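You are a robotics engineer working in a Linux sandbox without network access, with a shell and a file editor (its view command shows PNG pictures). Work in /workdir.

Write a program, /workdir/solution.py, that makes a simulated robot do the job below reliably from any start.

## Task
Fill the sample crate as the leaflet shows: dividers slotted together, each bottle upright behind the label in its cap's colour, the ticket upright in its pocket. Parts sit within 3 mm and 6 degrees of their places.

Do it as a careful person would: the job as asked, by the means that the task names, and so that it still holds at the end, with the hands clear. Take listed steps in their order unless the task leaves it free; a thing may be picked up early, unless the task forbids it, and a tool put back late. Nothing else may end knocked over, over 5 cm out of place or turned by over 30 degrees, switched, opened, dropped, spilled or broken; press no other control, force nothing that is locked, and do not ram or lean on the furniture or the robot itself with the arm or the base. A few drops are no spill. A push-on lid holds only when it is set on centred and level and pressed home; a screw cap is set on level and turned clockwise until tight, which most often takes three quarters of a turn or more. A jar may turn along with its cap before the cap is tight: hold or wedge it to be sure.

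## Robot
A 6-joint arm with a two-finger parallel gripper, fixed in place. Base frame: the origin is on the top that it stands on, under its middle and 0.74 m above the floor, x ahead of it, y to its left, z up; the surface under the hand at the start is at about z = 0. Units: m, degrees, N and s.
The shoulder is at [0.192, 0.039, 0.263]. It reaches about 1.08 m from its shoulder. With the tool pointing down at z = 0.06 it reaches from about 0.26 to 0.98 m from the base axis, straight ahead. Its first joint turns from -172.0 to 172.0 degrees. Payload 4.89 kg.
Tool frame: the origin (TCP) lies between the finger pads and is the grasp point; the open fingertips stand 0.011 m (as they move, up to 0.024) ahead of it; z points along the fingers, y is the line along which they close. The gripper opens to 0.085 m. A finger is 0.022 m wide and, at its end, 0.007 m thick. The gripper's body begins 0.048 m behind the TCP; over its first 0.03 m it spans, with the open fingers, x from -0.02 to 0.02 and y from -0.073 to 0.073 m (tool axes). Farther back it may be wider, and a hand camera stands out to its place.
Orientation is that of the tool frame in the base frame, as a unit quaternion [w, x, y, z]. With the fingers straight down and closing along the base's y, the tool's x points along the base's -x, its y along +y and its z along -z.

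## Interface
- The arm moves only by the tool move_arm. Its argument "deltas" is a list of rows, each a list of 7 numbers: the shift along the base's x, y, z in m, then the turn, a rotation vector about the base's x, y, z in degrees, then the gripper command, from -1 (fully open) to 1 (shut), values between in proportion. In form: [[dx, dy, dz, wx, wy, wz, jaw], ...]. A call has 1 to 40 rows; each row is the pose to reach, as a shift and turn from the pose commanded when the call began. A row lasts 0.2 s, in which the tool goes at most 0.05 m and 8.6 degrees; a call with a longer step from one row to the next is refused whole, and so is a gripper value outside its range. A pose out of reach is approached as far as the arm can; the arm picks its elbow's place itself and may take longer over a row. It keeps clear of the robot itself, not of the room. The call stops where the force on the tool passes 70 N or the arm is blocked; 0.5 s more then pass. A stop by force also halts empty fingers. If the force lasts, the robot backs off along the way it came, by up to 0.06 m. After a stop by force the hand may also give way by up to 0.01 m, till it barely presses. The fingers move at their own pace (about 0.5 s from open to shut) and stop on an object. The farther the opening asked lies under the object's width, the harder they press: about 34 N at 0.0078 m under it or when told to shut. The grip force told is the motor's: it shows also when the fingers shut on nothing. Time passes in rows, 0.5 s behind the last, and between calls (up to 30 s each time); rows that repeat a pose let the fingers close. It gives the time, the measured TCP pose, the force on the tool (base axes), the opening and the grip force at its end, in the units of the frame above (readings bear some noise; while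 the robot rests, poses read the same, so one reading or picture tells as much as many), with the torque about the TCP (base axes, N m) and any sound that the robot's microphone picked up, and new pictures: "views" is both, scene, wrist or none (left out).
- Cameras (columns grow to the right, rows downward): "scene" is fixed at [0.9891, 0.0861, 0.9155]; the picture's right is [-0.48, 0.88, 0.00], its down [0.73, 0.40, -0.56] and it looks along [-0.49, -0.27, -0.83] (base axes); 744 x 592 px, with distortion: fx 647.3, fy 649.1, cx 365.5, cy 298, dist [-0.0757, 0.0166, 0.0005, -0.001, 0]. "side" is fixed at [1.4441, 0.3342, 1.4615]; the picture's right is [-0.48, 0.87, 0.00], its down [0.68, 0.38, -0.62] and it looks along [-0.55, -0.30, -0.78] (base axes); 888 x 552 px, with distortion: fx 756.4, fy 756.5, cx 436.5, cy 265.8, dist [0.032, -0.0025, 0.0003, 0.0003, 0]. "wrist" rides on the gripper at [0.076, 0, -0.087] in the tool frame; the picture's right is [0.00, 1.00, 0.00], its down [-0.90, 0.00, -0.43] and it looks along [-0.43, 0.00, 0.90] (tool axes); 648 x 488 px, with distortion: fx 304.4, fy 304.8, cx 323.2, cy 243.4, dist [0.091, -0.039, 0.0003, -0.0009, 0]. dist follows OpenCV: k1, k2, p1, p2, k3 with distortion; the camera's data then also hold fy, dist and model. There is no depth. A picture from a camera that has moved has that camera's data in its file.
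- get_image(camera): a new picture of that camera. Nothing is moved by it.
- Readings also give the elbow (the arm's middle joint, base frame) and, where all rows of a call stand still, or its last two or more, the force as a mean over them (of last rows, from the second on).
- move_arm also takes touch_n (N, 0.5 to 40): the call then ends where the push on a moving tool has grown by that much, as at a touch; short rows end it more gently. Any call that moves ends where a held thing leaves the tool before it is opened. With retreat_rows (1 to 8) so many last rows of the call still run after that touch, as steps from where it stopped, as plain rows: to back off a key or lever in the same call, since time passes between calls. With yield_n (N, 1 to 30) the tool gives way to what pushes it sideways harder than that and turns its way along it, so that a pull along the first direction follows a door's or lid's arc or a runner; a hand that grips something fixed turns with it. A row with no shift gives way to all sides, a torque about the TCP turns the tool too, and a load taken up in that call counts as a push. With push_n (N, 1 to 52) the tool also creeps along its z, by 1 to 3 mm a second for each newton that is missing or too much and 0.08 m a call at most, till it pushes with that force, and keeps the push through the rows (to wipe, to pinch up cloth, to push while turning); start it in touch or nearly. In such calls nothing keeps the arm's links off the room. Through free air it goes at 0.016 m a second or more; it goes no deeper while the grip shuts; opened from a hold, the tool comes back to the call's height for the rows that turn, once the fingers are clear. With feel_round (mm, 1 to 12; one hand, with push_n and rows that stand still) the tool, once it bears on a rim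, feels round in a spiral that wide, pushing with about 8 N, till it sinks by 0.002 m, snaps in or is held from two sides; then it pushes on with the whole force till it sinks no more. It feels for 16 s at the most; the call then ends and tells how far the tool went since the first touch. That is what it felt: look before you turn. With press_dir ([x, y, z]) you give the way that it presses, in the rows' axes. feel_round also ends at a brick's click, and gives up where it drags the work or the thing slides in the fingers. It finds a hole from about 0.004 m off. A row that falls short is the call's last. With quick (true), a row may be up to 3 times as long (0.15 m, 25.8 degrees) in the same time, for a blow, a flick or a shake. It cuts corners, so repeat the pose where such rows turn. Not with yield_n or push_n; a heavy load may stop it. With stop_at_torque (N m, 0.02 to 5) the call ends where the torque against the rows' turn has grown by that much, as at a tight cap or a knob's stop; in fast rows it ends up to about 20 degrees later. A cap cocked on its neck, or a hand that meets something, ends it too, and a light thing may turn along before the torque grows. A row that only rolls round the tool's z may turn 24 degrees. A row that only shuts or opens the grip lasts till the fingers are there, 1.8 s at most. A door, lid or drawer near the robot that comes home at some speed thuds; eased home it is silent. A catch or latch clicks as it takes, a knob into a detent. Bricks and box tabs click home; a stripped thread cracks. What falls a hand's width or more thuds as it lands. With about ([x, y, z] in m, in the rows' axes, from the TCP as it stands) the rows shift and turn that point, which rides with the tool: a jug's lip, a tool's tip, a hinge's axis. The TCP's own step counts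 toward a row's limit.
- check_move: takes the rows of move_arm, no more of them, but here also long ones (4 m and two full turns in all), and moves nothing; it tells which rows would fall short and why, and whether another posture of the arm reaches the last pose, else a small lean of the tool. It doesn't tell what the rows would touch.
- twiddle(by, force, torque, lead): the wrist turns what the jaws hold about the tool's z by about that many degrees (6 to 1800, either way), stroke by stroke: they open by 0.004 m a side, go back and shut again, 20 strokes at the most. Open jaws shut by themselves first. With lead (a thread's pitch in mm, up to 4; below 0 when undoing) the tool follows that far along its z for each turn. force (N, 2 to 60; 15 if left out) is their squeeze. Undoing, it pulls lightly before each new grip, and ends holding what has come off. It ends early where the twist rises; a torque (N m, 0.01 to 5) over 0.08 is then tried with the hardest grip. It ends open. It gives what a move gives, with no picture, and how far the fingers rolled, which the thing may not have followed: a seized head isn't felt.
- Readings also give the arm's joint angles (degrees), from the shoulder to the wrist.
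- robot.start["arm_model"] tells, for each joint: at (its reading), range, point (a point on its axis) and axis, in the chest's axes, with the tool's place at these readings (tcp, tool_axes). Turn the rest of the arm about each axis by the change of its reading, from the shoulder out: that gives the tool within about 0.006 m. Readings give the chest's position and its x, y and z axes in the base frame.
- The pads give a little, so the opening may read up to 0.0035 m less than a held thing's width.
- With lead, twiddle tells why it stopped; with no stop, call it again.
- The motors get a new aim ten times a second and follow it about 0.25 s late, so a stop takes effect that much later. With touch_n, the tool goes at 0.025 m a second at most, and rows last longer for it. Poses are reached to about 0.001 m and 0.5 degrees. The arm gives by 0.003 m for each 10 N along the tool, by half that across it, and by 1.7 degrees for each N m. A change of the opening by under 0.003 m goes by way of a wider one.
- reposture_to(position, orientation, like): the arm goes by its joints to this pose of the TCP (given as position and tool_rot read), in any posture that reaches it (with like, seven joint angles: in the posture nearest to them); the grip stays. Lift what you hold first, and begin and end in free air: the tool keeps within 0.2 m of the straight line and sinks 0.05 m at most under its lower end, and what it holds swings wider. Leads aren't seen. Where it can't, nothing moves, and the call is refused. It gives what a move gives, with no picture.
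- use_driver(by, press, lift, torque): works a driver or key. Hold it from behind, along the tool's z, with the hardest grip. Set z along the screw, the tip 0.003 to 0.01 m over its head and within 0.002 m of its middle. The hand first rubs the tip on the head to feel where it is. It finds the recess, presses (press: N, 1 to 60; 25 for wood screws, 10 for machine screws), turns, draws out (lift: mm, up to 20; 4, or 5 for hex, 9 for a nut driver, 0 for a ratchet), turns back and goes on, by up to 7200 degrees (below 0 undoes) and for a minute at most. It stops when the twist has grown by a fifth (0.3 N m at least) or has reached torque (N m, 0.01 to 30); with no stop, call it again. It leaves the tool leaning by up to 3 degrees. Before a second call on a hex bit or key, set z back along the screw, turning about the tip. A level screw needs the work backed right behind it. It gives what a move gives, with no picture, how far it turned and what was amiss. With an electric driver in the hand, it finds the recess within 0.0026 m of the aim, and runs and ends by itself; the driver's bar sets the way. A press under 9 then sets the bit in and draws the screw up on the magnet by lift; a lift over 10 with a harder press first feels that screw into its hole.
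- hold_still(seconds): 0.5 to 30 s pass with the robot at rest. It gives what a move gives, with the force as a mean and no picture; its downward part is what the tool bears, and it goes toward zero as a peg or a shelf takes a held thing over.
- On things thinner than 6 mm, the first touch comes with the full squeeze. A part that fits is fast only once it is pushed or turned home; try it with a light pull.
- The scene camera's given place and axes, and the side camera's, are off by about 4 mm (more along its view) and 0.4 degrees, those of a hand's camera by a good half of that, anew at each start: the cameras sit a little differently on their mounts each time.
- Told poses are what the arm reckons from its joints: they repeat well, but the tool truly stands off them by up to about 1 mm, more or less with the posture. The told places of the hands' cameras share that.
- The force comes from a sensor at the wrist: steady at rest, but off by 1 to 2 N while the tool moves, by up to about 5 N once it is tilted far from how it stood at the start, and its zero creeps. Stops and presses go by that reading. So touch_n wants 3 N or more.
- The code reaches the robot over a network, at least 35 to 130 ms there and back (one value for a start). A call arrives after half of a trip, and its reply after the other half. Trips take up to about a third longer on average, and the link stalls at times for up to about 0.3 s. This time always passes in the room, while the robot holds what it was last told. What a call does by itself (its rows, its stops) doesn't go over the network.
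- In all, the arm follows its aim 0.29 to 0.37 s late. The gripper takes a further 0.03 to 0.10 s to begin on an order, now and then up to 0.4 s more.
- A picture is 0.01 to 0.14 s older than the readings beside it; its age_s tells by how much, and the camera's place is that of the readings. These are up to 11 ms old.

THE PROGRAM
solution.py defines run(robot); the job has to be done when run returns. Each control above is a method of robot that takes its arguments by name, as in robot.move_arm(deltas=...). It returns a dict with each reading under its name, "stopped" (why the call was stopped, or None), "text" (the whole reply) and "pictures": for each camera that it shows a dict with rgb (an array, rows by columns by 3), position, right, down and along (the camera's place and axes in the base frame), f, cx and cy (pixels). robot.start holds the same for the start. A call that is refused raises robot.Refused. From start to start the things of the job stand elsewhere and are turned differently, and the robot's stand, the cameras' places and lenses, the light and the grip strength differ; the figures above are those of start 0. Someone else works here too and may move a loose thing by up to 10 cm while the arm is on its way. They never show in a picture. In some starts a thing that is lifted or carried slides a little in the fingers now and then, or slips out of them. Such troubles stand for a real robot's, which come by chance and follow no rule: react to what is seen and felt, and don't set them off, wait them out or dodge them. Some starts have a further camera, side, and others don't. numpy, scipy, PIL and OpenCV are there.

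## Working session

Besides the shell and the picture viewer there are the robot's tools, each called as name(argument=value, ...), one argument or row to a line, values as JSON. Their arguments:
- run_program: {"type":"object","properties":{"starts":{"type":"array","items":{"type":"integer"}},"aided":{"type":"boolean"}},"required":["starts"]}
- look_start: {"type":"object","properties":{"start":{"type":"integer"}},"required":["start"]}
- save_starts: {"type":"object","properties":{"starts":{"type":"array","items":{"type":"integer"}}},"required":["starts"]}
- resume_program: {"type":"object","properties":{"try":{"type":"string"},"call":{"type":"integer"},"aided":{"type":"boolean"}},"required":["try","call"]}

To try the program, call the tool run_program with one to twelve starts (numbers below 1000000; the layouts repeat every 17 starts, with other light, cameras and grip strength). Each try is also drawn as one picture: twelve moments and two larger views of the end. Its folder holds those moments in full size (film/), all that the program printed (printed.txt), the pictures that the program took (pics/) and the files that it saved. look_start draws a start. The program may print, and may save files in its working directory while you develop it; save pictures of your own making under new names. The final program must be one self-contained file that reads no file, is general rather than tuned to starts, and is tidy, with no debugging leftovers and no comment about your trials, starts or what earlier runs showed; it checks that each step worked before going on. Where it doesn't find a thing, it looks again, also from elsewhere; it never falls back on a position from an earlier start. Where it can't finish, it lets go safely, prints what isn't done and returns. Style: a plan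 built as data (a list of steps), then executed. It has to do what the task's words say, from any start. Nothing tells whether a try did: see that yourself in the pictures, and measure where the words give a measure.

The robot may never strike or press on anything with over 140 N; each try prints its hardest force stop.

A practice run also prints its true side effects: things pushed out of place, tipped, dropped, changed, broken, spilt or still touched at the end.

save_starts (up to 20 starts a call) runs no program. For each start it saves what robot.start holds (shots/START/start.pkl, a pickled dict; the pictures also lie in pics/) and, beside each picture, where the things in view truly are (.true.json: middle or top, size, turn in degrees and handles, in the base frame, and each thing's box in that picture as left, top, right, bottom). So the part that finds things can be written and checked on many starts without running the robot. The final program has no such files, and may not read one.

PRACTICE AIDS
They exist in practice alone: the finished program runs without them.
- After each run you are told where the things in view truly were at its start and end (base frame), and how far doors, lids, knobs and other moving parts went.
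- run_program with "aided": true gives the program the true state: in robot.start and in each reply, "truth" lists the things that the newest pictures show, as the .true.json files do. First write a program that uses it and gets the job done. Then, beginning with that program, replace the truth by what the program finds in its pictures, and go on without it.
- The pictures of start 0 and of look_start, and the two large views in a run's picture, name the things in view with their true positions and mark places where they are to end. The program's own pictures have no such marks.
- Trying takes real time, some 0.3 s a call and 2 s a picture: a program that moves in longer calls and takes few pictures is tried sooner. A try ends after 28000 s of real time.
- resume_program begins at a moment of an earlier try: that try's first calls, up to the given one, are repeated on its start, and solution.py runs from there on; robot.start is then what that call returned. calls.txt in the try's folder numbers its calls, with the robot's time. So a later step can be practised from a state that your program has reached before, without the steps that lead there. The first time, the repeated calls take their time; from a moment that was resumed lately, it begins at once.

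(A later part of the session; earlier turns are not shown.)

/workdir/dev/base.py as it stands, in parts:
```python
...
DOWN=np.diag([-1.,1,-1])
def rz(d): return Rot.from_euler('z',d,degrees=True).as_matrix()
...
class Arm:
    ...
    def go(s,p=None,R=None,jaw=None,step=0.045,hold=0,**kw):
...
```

```bash
cd /workdir; cat > dev/m.py <<'E'
#!/usr/bin/env python3
import sys,cv2,numpy as np,os
# m.py out cols scale files[@x0,y0,x1,y1]...
out,cols,sc=sys.argv[1],int(sys.argv[2]),float(sys.argv[3])
ims=[]
for f in sys.argv[4:]:
    f,_,c=f.partition('@'); im=cv2.imread(f)
    if c: x0,y0,x1,y1=map(int,c.split(',')); im=im[y0:y1,x0:x1]
    if os.environ.get('G'): im=(255*(im/255.)**float(os.environ['G'])).astype(np.uint8)
    im=cv2.resize(im,None,fx=sc,fy=sc,interpolation=cv2.INTER_CUBIC if sc>=1 else cv2.INTER_AREA)
    p=f.split('/'); cv2.putText(im,(p[1] if len(p)>3 else '')+' '+p[-1][:-4],(4,14),0,.45,(0,255,255),1); ims.append(im)
h=max(i.shape[0] for i in ims); w=max(i.shape[1] for i in ims)
ims=[np.pad(i,((0,h-i.shape[0]),(0,w-i.shape[1]),(0,0))) for i in ims]
while len(ims)%cols: ims.append(ims[0]*0)
cv2.imwrite(out,np.vstack([np.hstack(ims[i:i+cols]) for i in range(0,len(ims),cols)]))
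E
chmod +x dev/m.py; P=runs/002_start0/pics; dev/m.py v/a.png 2 1.5 $P/005_wrist.png $P/006_wrist.png $P/009_wrist.png $P/007_wrist.png;  dev/m.py v/b.png 2 1.5 $P/011_wrist.png $P/013_wrist.png $P/014_wrist.png $P/016_wrist.png; dev/m.py v/c.png 2 1.5 $P/017_wrist.png $P/018_wrist.png $P/020_wrist.png $P/021_wrist.png; dev/m.py v/d.png 2 1.5 $P/023_wrist.png $P/025_wrist.png
```

```text
(no output)
```

View /workdir/v/a.png

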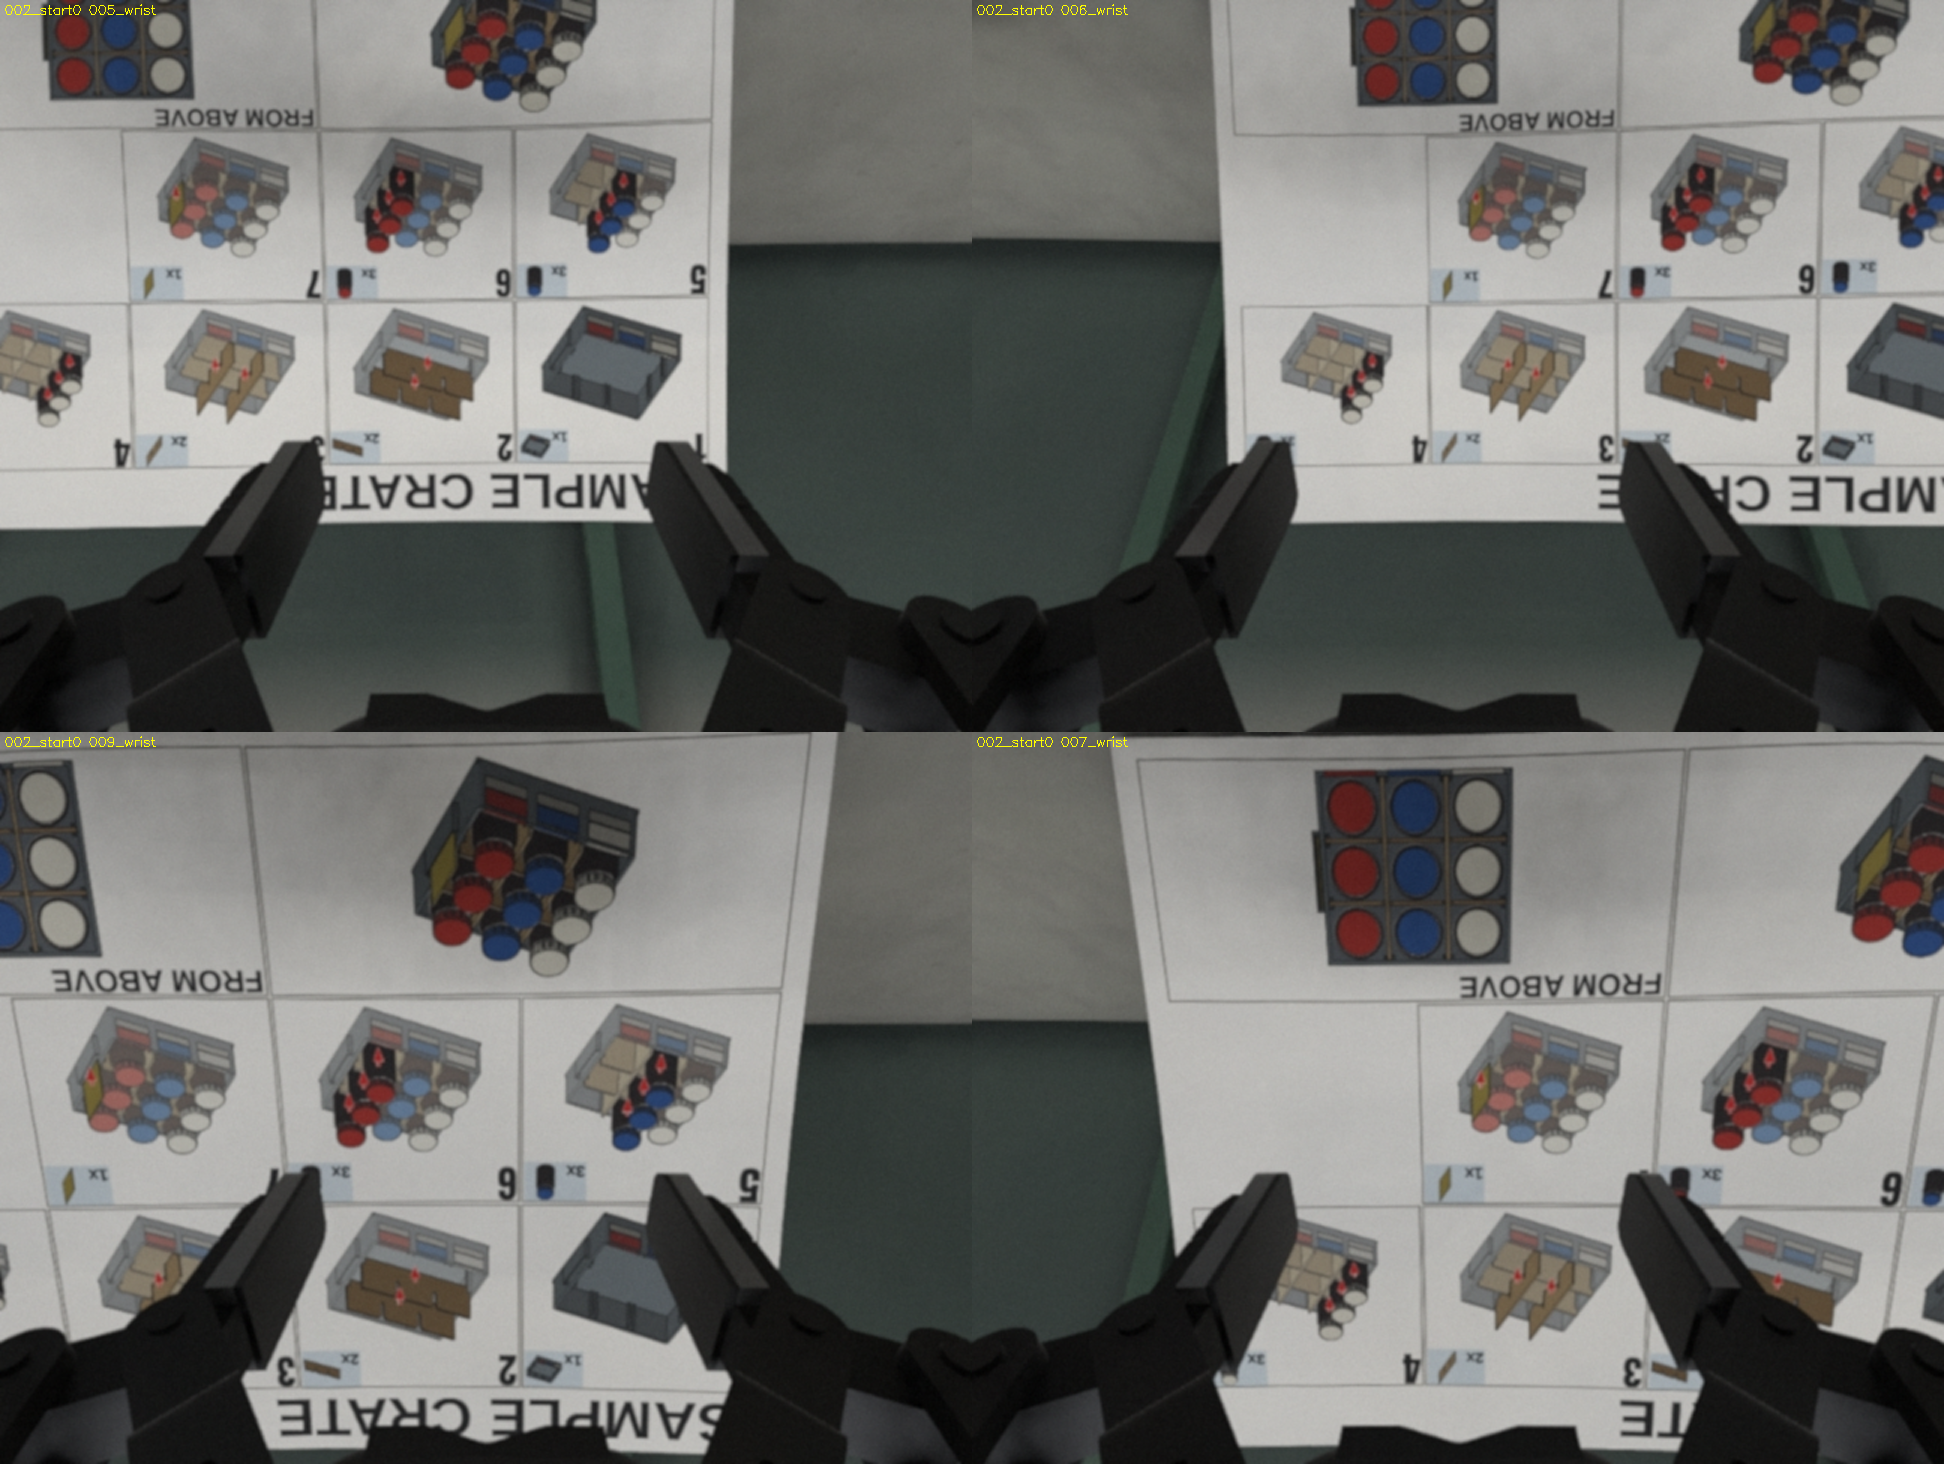

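View /workdir/v/b.png

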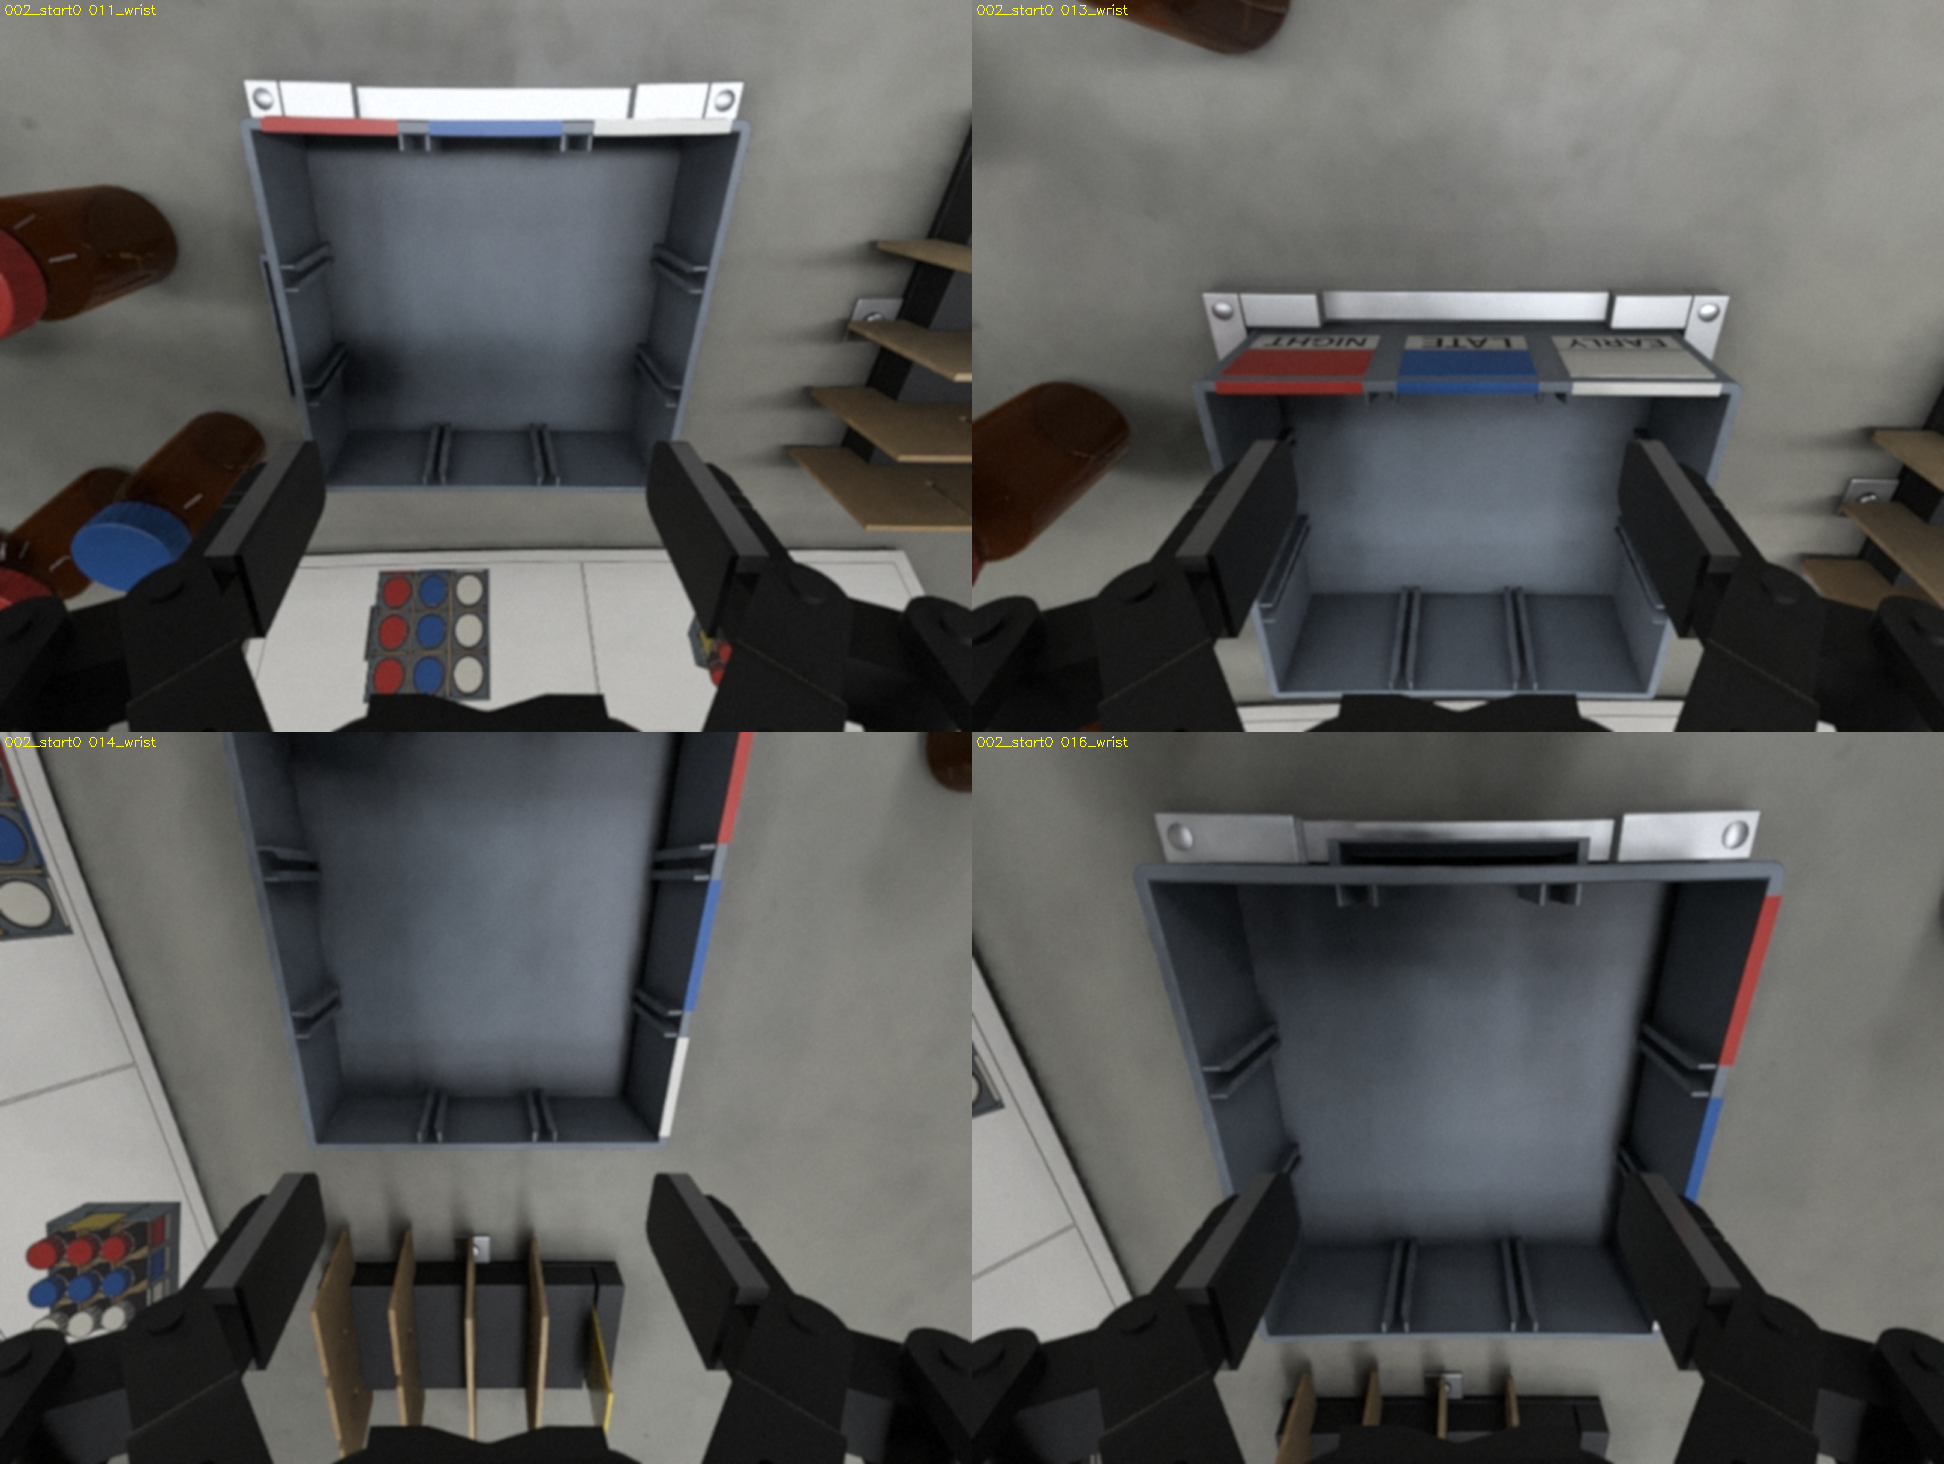

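View /workdir/v/c.png

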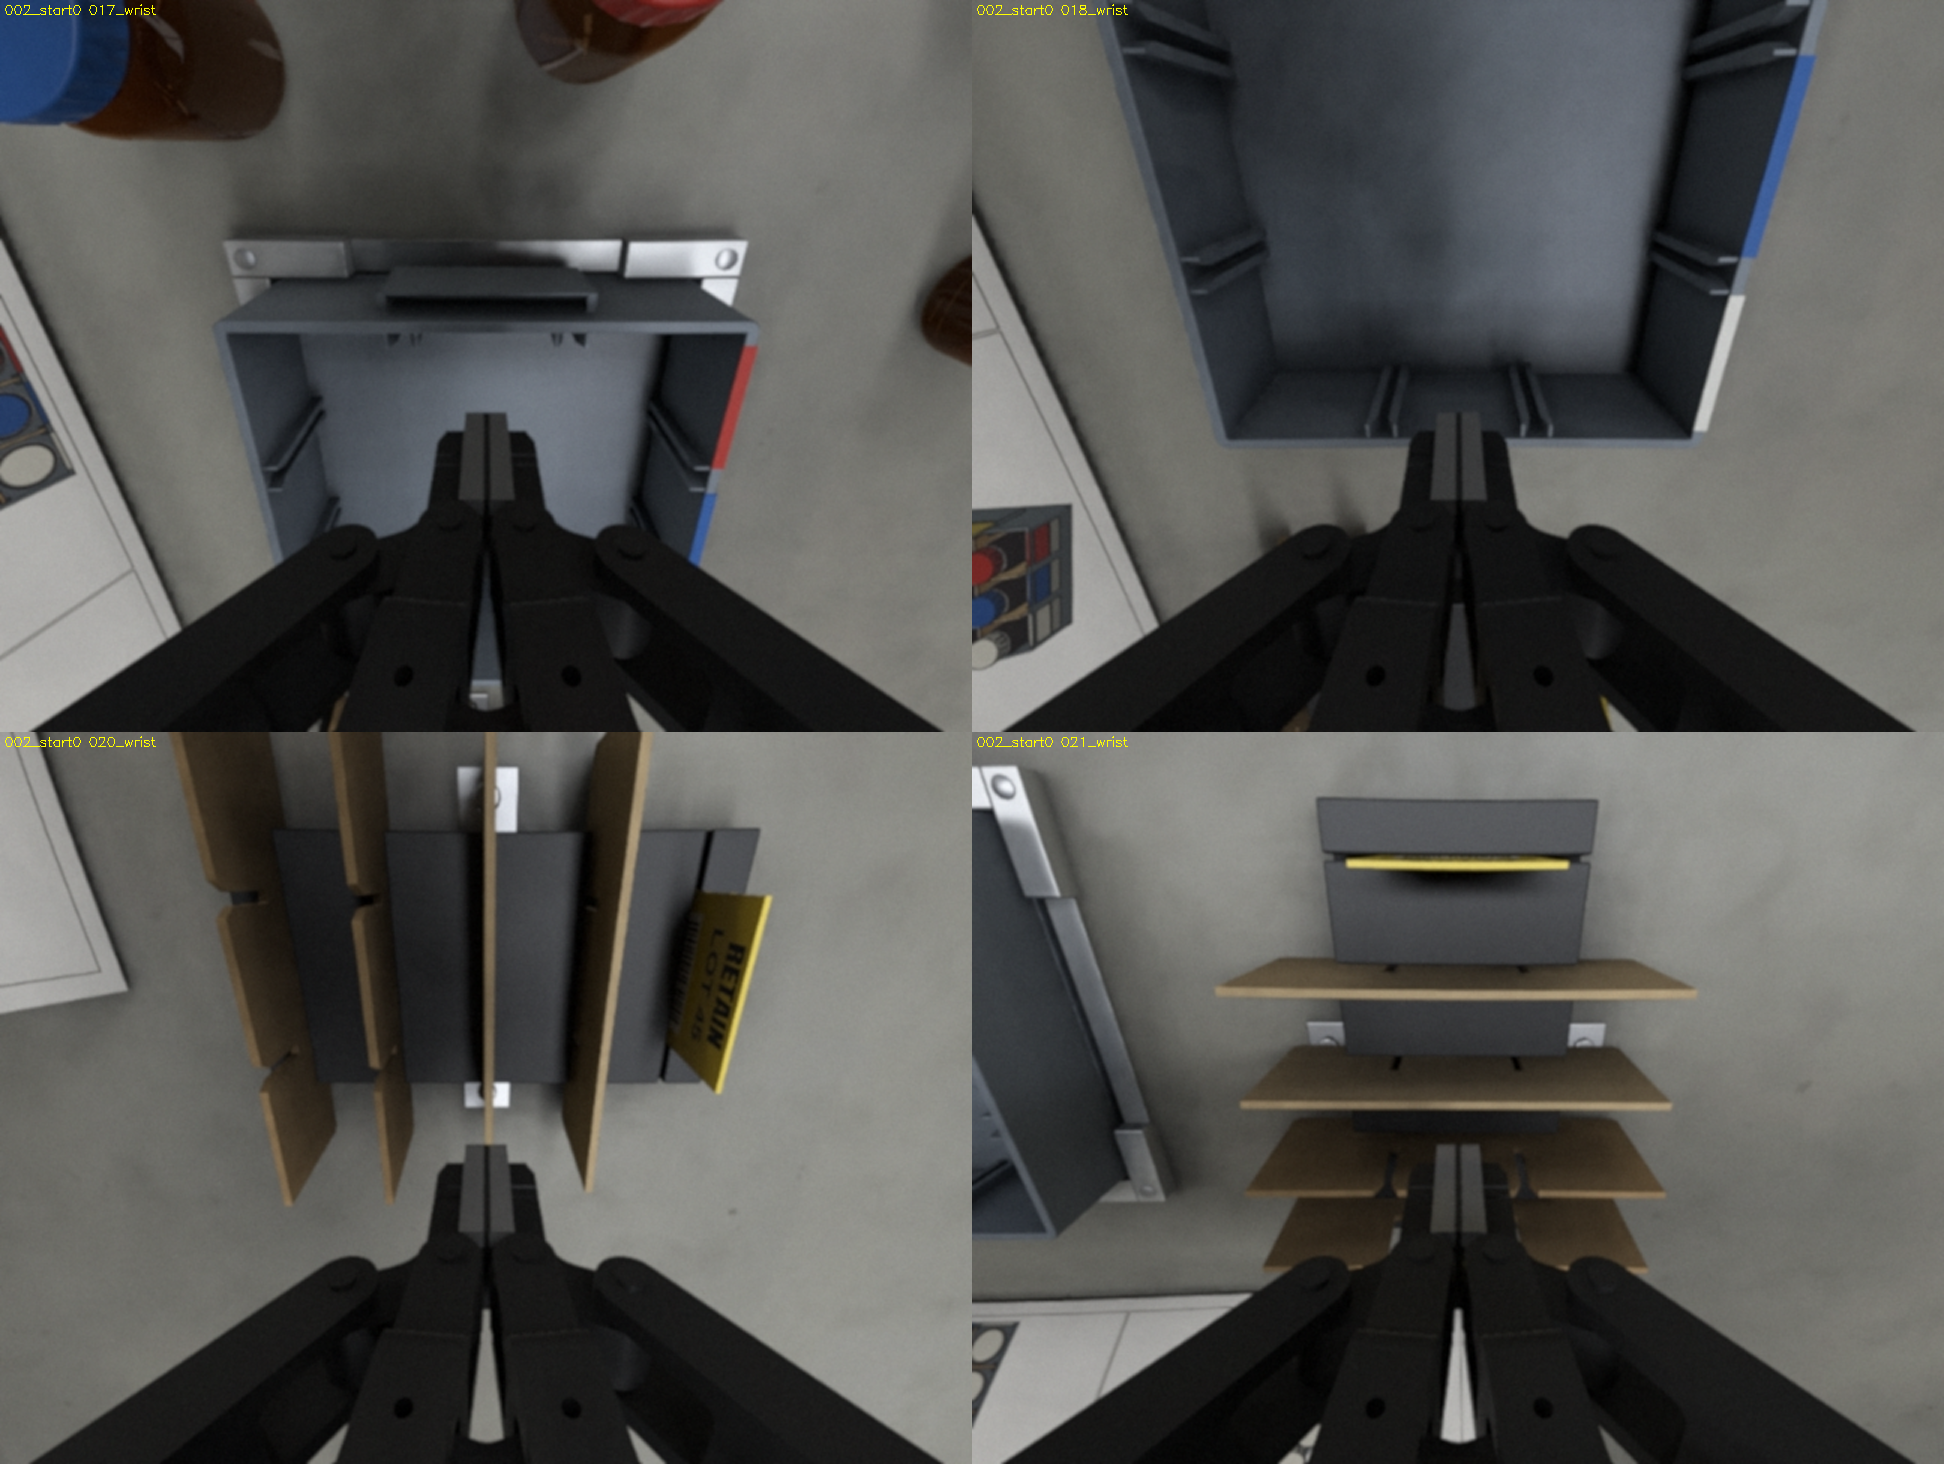

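View /workdir/v/d.png

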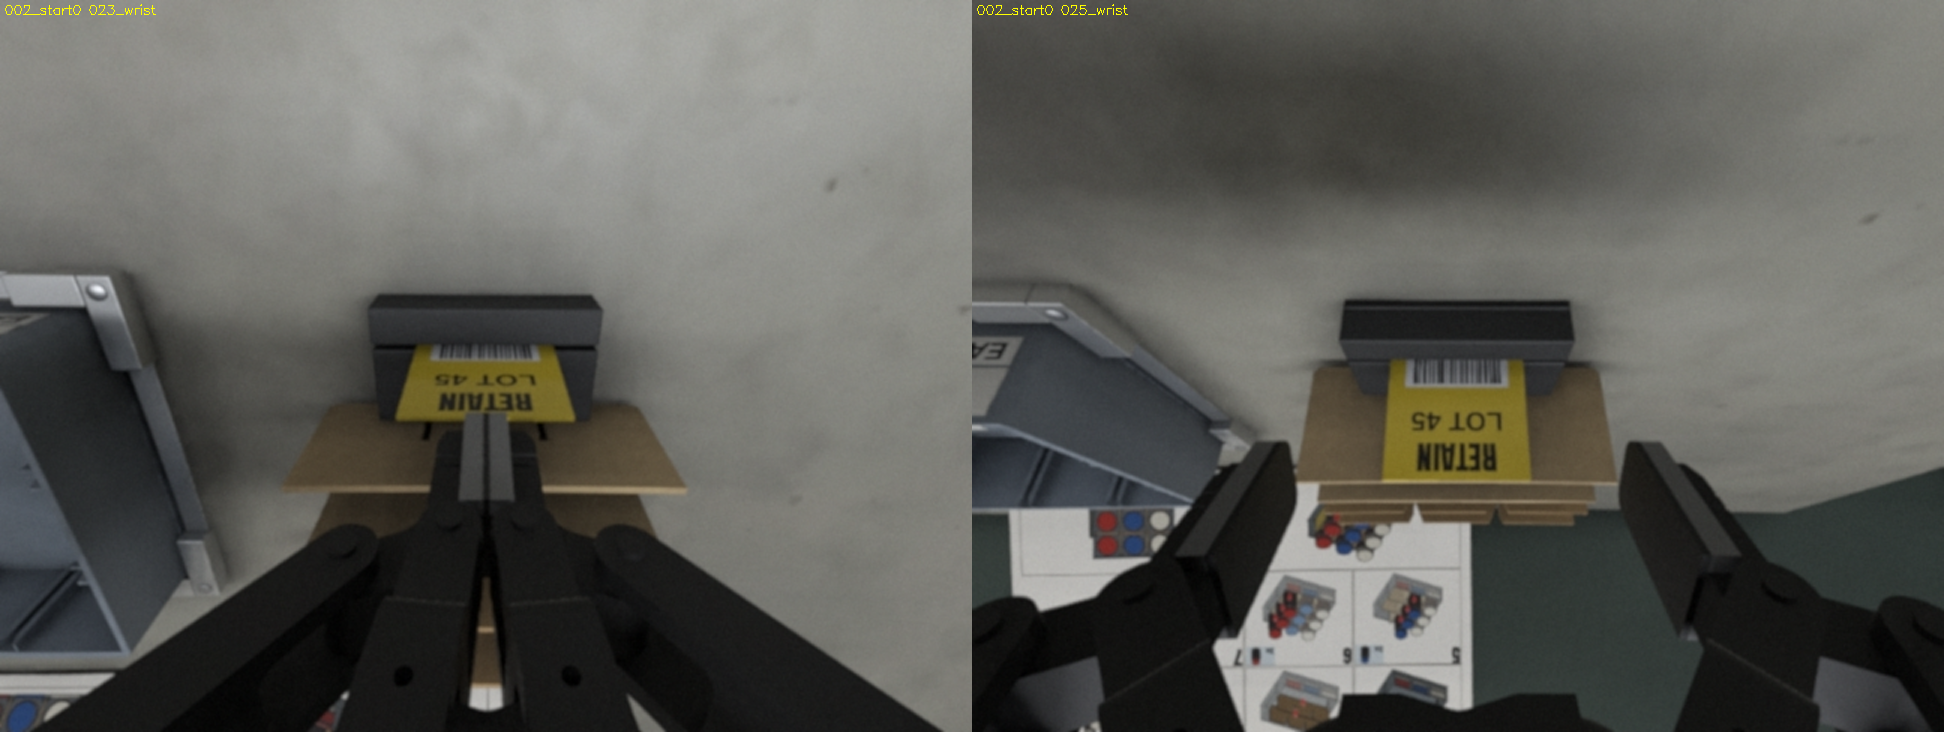

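```bash
cd /workdir; cat > dev/cam.py <<'E'
import numpy as np, cv2, json
from scipy.spatial.transform import Rotation as Rot
def load(f):
    f=f.replace('.png','')
    d=json.load(open(f+'.json')); d['rgb']=cv2.imread(f+'.png')[:,:,::-1].copy(); return d
class Cam:
    def __init__(s,d,corr=np.zeros(6)):
        s.d=d; s.rgb=d['rgb']
        R=Rot.from_matrix(np.array([d['right'],d['down'],d['along']]).T).as_matrix()
        s.p=np.array(d['position'])+R@corr[:3]; s.R=R@Rot.from_rotvec(corr[3:]).as_matrix()
    def proj(s,P):
        q=(np.asarray(P,float)-s.p)@s.R; x=q[...,0]/q[...,2]; y=q[...,1]/q[...,2]
        k1,k2,p1,p2,k3=s.d['dist']; r=np.minimum(x*x+y*y,2.2); g=1+r*(k1+r*(k2+r*k3))
        return np.stack([s.d['f']*(x*g+2*p1*x*y+p2*(r+2*x*x))+s.d['cx'], s.d['fy']*(y*g+p1*(r+2*y*y)+2*p2*x*y)+s.d['cy']],-1)
    def plane(s,o,u,v,us,vs):
        P=np.array(o)+us[None,:,None]*np.array(u)+vs[:,None,None]*np.array(v)
        m=s.proj(P).astype(np.float32)
        return cv2.remap(s.rgb,m[...,0],m[...,1],cv2.INTER_CUBIC)
def ticks(im,us,vs,step=0.01,g=1.0):
    im=(255*(im[:,:,::-1]/255.)**g).astype(np.uint8).copy()
    for a,ax in ((us,0),(vs,1)):
        for t in np.arange(np.ceil(min(a)/step),max(a)/step):
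            i=int(np.argmin(abs(a-t*step)))
            if ax==0: im[::6,i]=(0,255,0); cv2.putText(im,f'{t*step*1000:.0f}',(i+2,12),0,.4,(0,255,255))
            else: im[i,::6]=(0,255,0); cv2.putText(im,f'{t*step*1000:.0f}',(2,i-2),0,.4,(0,255,255))
    return im
E
cat > dev/t1.py <<'E'
from cam import *
P='runs/002_start0/pics/'
us=np.arange(-.11,.11,.00022); vs=np.arange(.1,-.1,-.00022)
ims=[]
for n in ['011','016']:
    c=Cam(load(P+n+'_wrist'))
    ims.append(ticks(c.plane([.55,-.275,.056],[-1,0,0],[0,-1,0],us,vs),us,vs,g=.7))
cv2.imwrite('v/a.png',np.hstack(ims))
E
python3 dev/t1.py; dev/m.py v/b.png 4 0.75 shots/{1,2,3,4,5,6,7,8,9,10,11,12,13,14,15,16}/pics/000_wrist.png
```

```text
(no output)
```

View /workdir/v/a.png

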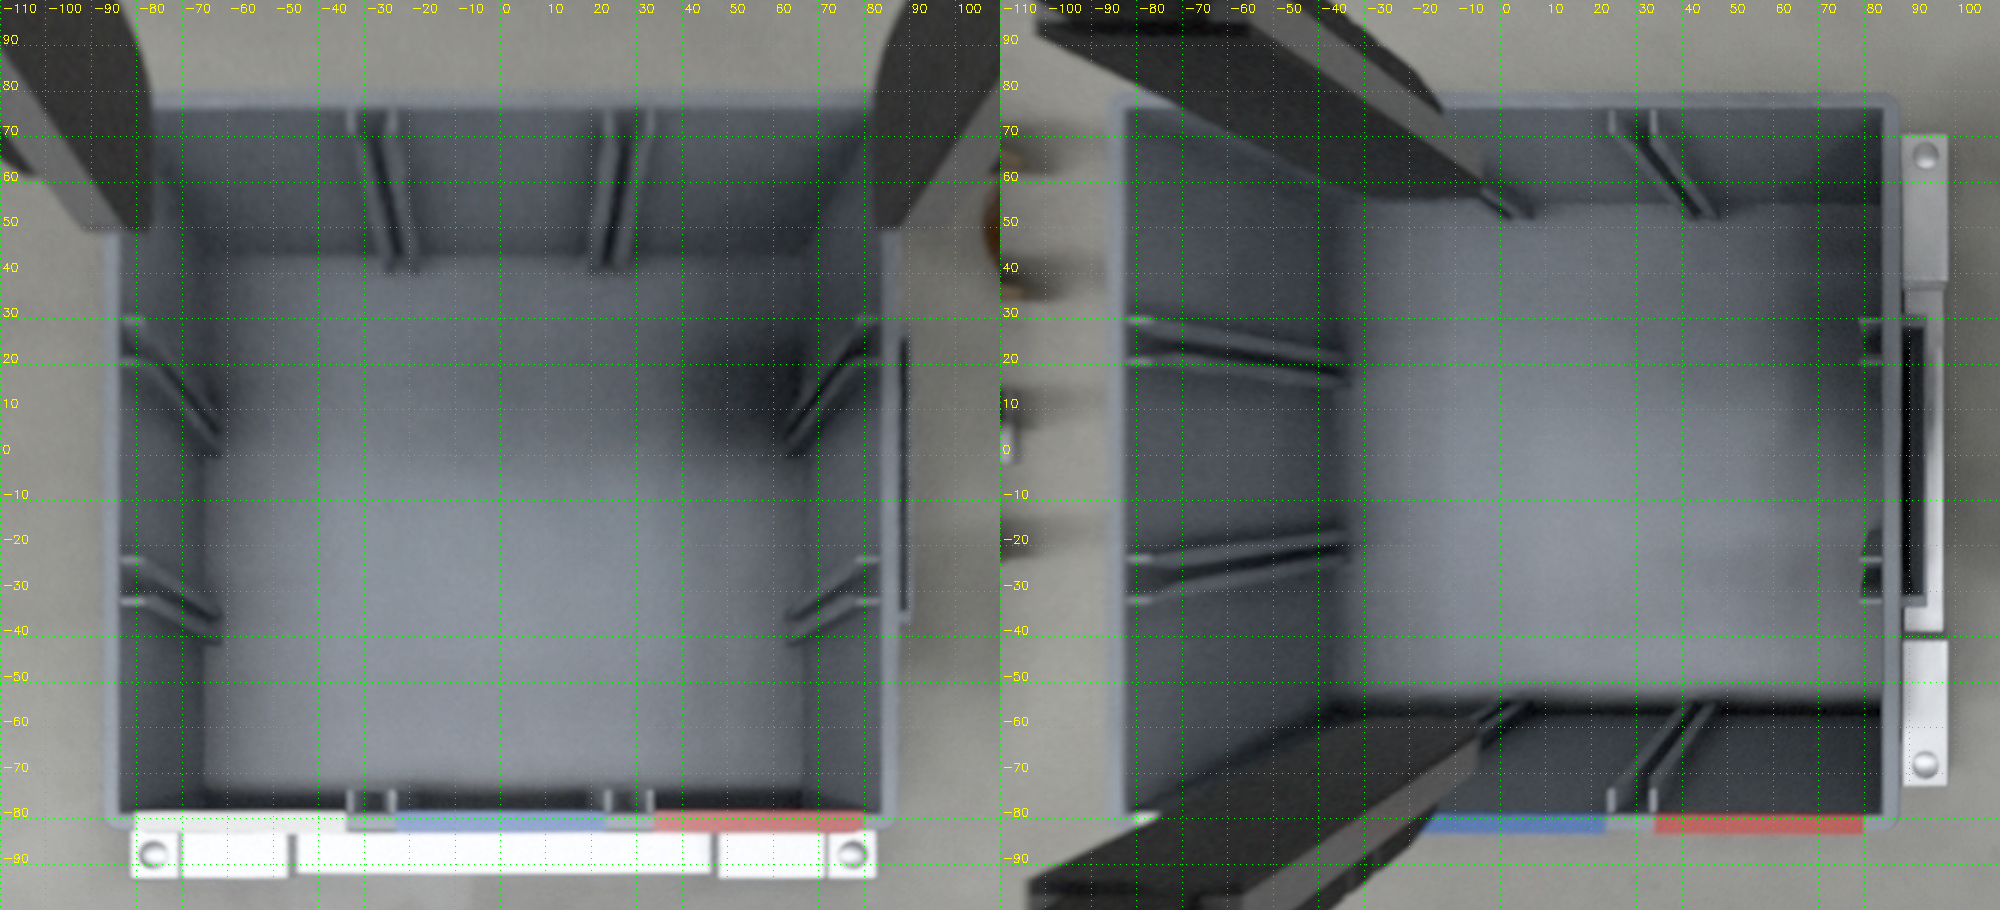

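View /workdir/v/b.png

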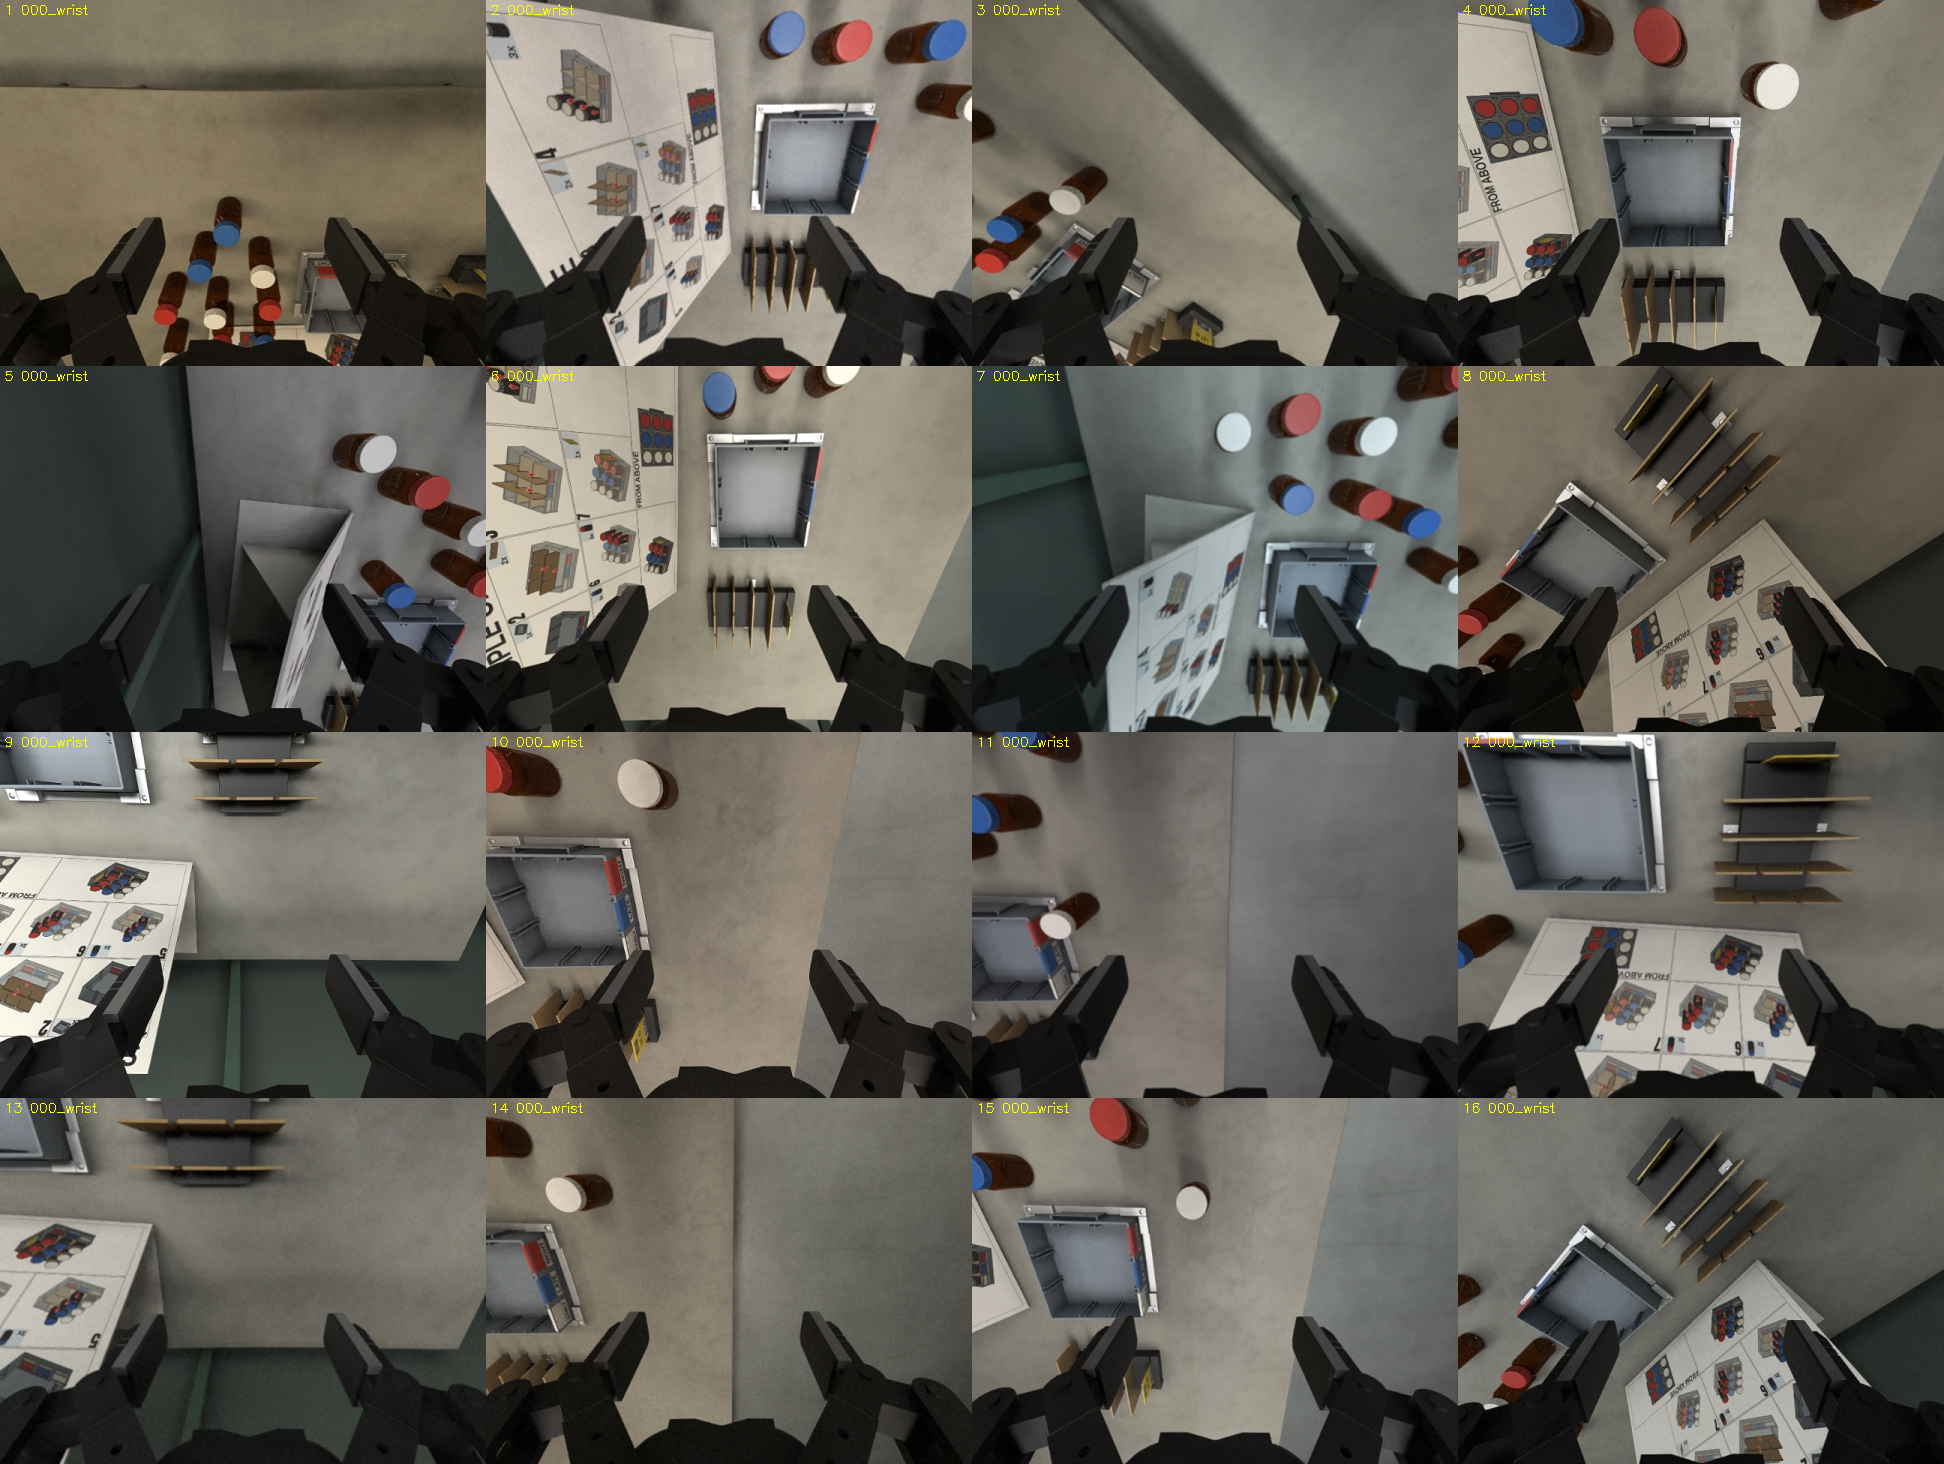

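```bash
cd /workdir; cat > dev/e2.py <<'E'
def run(robot):
    A=Arm(robot); log=[]
    def shot(tag,p=None,R=None,views='wrist',**k):
        r=A.go(p,R,views=views,hold=3,**k); log.append((tag,r)); print(tag,np.round(A.p,4),r['position'],r['finger_gap'],r['grasp_force'],r.get('mean force'),r['stopped']); return r
    A.go([0.35,-0.45,0.34])
    A.go([0.5,-0.28,0.3])
    C=np.array([.55,-.275,0])
    for yaw in [90,0,-90,-180]:
        for d,z in [(0.04,0.17),(0.02,0.12)]:
            shot(f'cal{yaw}',C+rz(yaw)@[d,0,z],rz(yaw)@DOWN)
    A.go([0.6,-0.275,0.15],DOWN)
    shot('pocket',[0.50,-0.275,0.075],DOWN)
    shot('pocket',[0.535,-0.275,0.075],DOWN)
    A.go([0.6,-0.275,0.15],DOWN)
    sc=robot.start['pictures']['scene']
    y=sc['along']*-1; z=sc['down']; Rs=Rot.from_matrix(np.array([np.cross(y,z),y,z]).T).as_matrix()
    ps=sc['position']+0.33*sc['along']
    shot('rack',[0.85,-0.285,0.15],DOWN)
    for name,yy,zz in [('long',-0.325,0.075),('short',-0.245,0.075),('ticket',-0.207,0.083)]:
        shot(name+' above',[0.81,yy,0.11],DOWN,jaw=0.5)
        shot(name+' at',[0.81,yy,zz])
        shot(name+' grip',jaw=1)
        shot(name+' up',[0.81,yy,0.17],step=0.02)
        A.go([0.75,-0.1,0.4])
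        shot(name+' show',ps,Rs,views='both')
        A.go([0.75,-0.1,0.4],DOWN)
        shot(name+' back',[0.81,yy,0.17])
        A.go([0.81,yy+(0.002 if name=='ticket' else 0),0.11])
        shot(name+' down',A.p*[1,1,0]+[0,0,zz+.001],step=0.005)
        A.go(jaw=0.5,hold=2)
        A.go([0.81,yy,0.12])
    A.go([0.473,-0.077,0.16],jaw=-1)
    shot('bottle above',[0.473,-0.077,0.13])
    shot('bottle at',[0.473,-0.077,0.094])
    shot('bottle grip',jaw=1)
    shot('bottle up',[0.473,-0.077,0.2])
    shot('bottle show',ps,Rs,views='both')
    A.go([0.473,-0.077,0.2],DOWN)
    shot('bottle down',[0.473,-0.077,0.095],step=0.01)
    A.go(jaw=-1,hold=2)
    shot('end',[0.473,-0.077,0.2])
    pickle.dump(log,open('log.pkl','wb'))
E
cat dev/base.py dev/e2.py > solution.py
```

```text
(no output)
```

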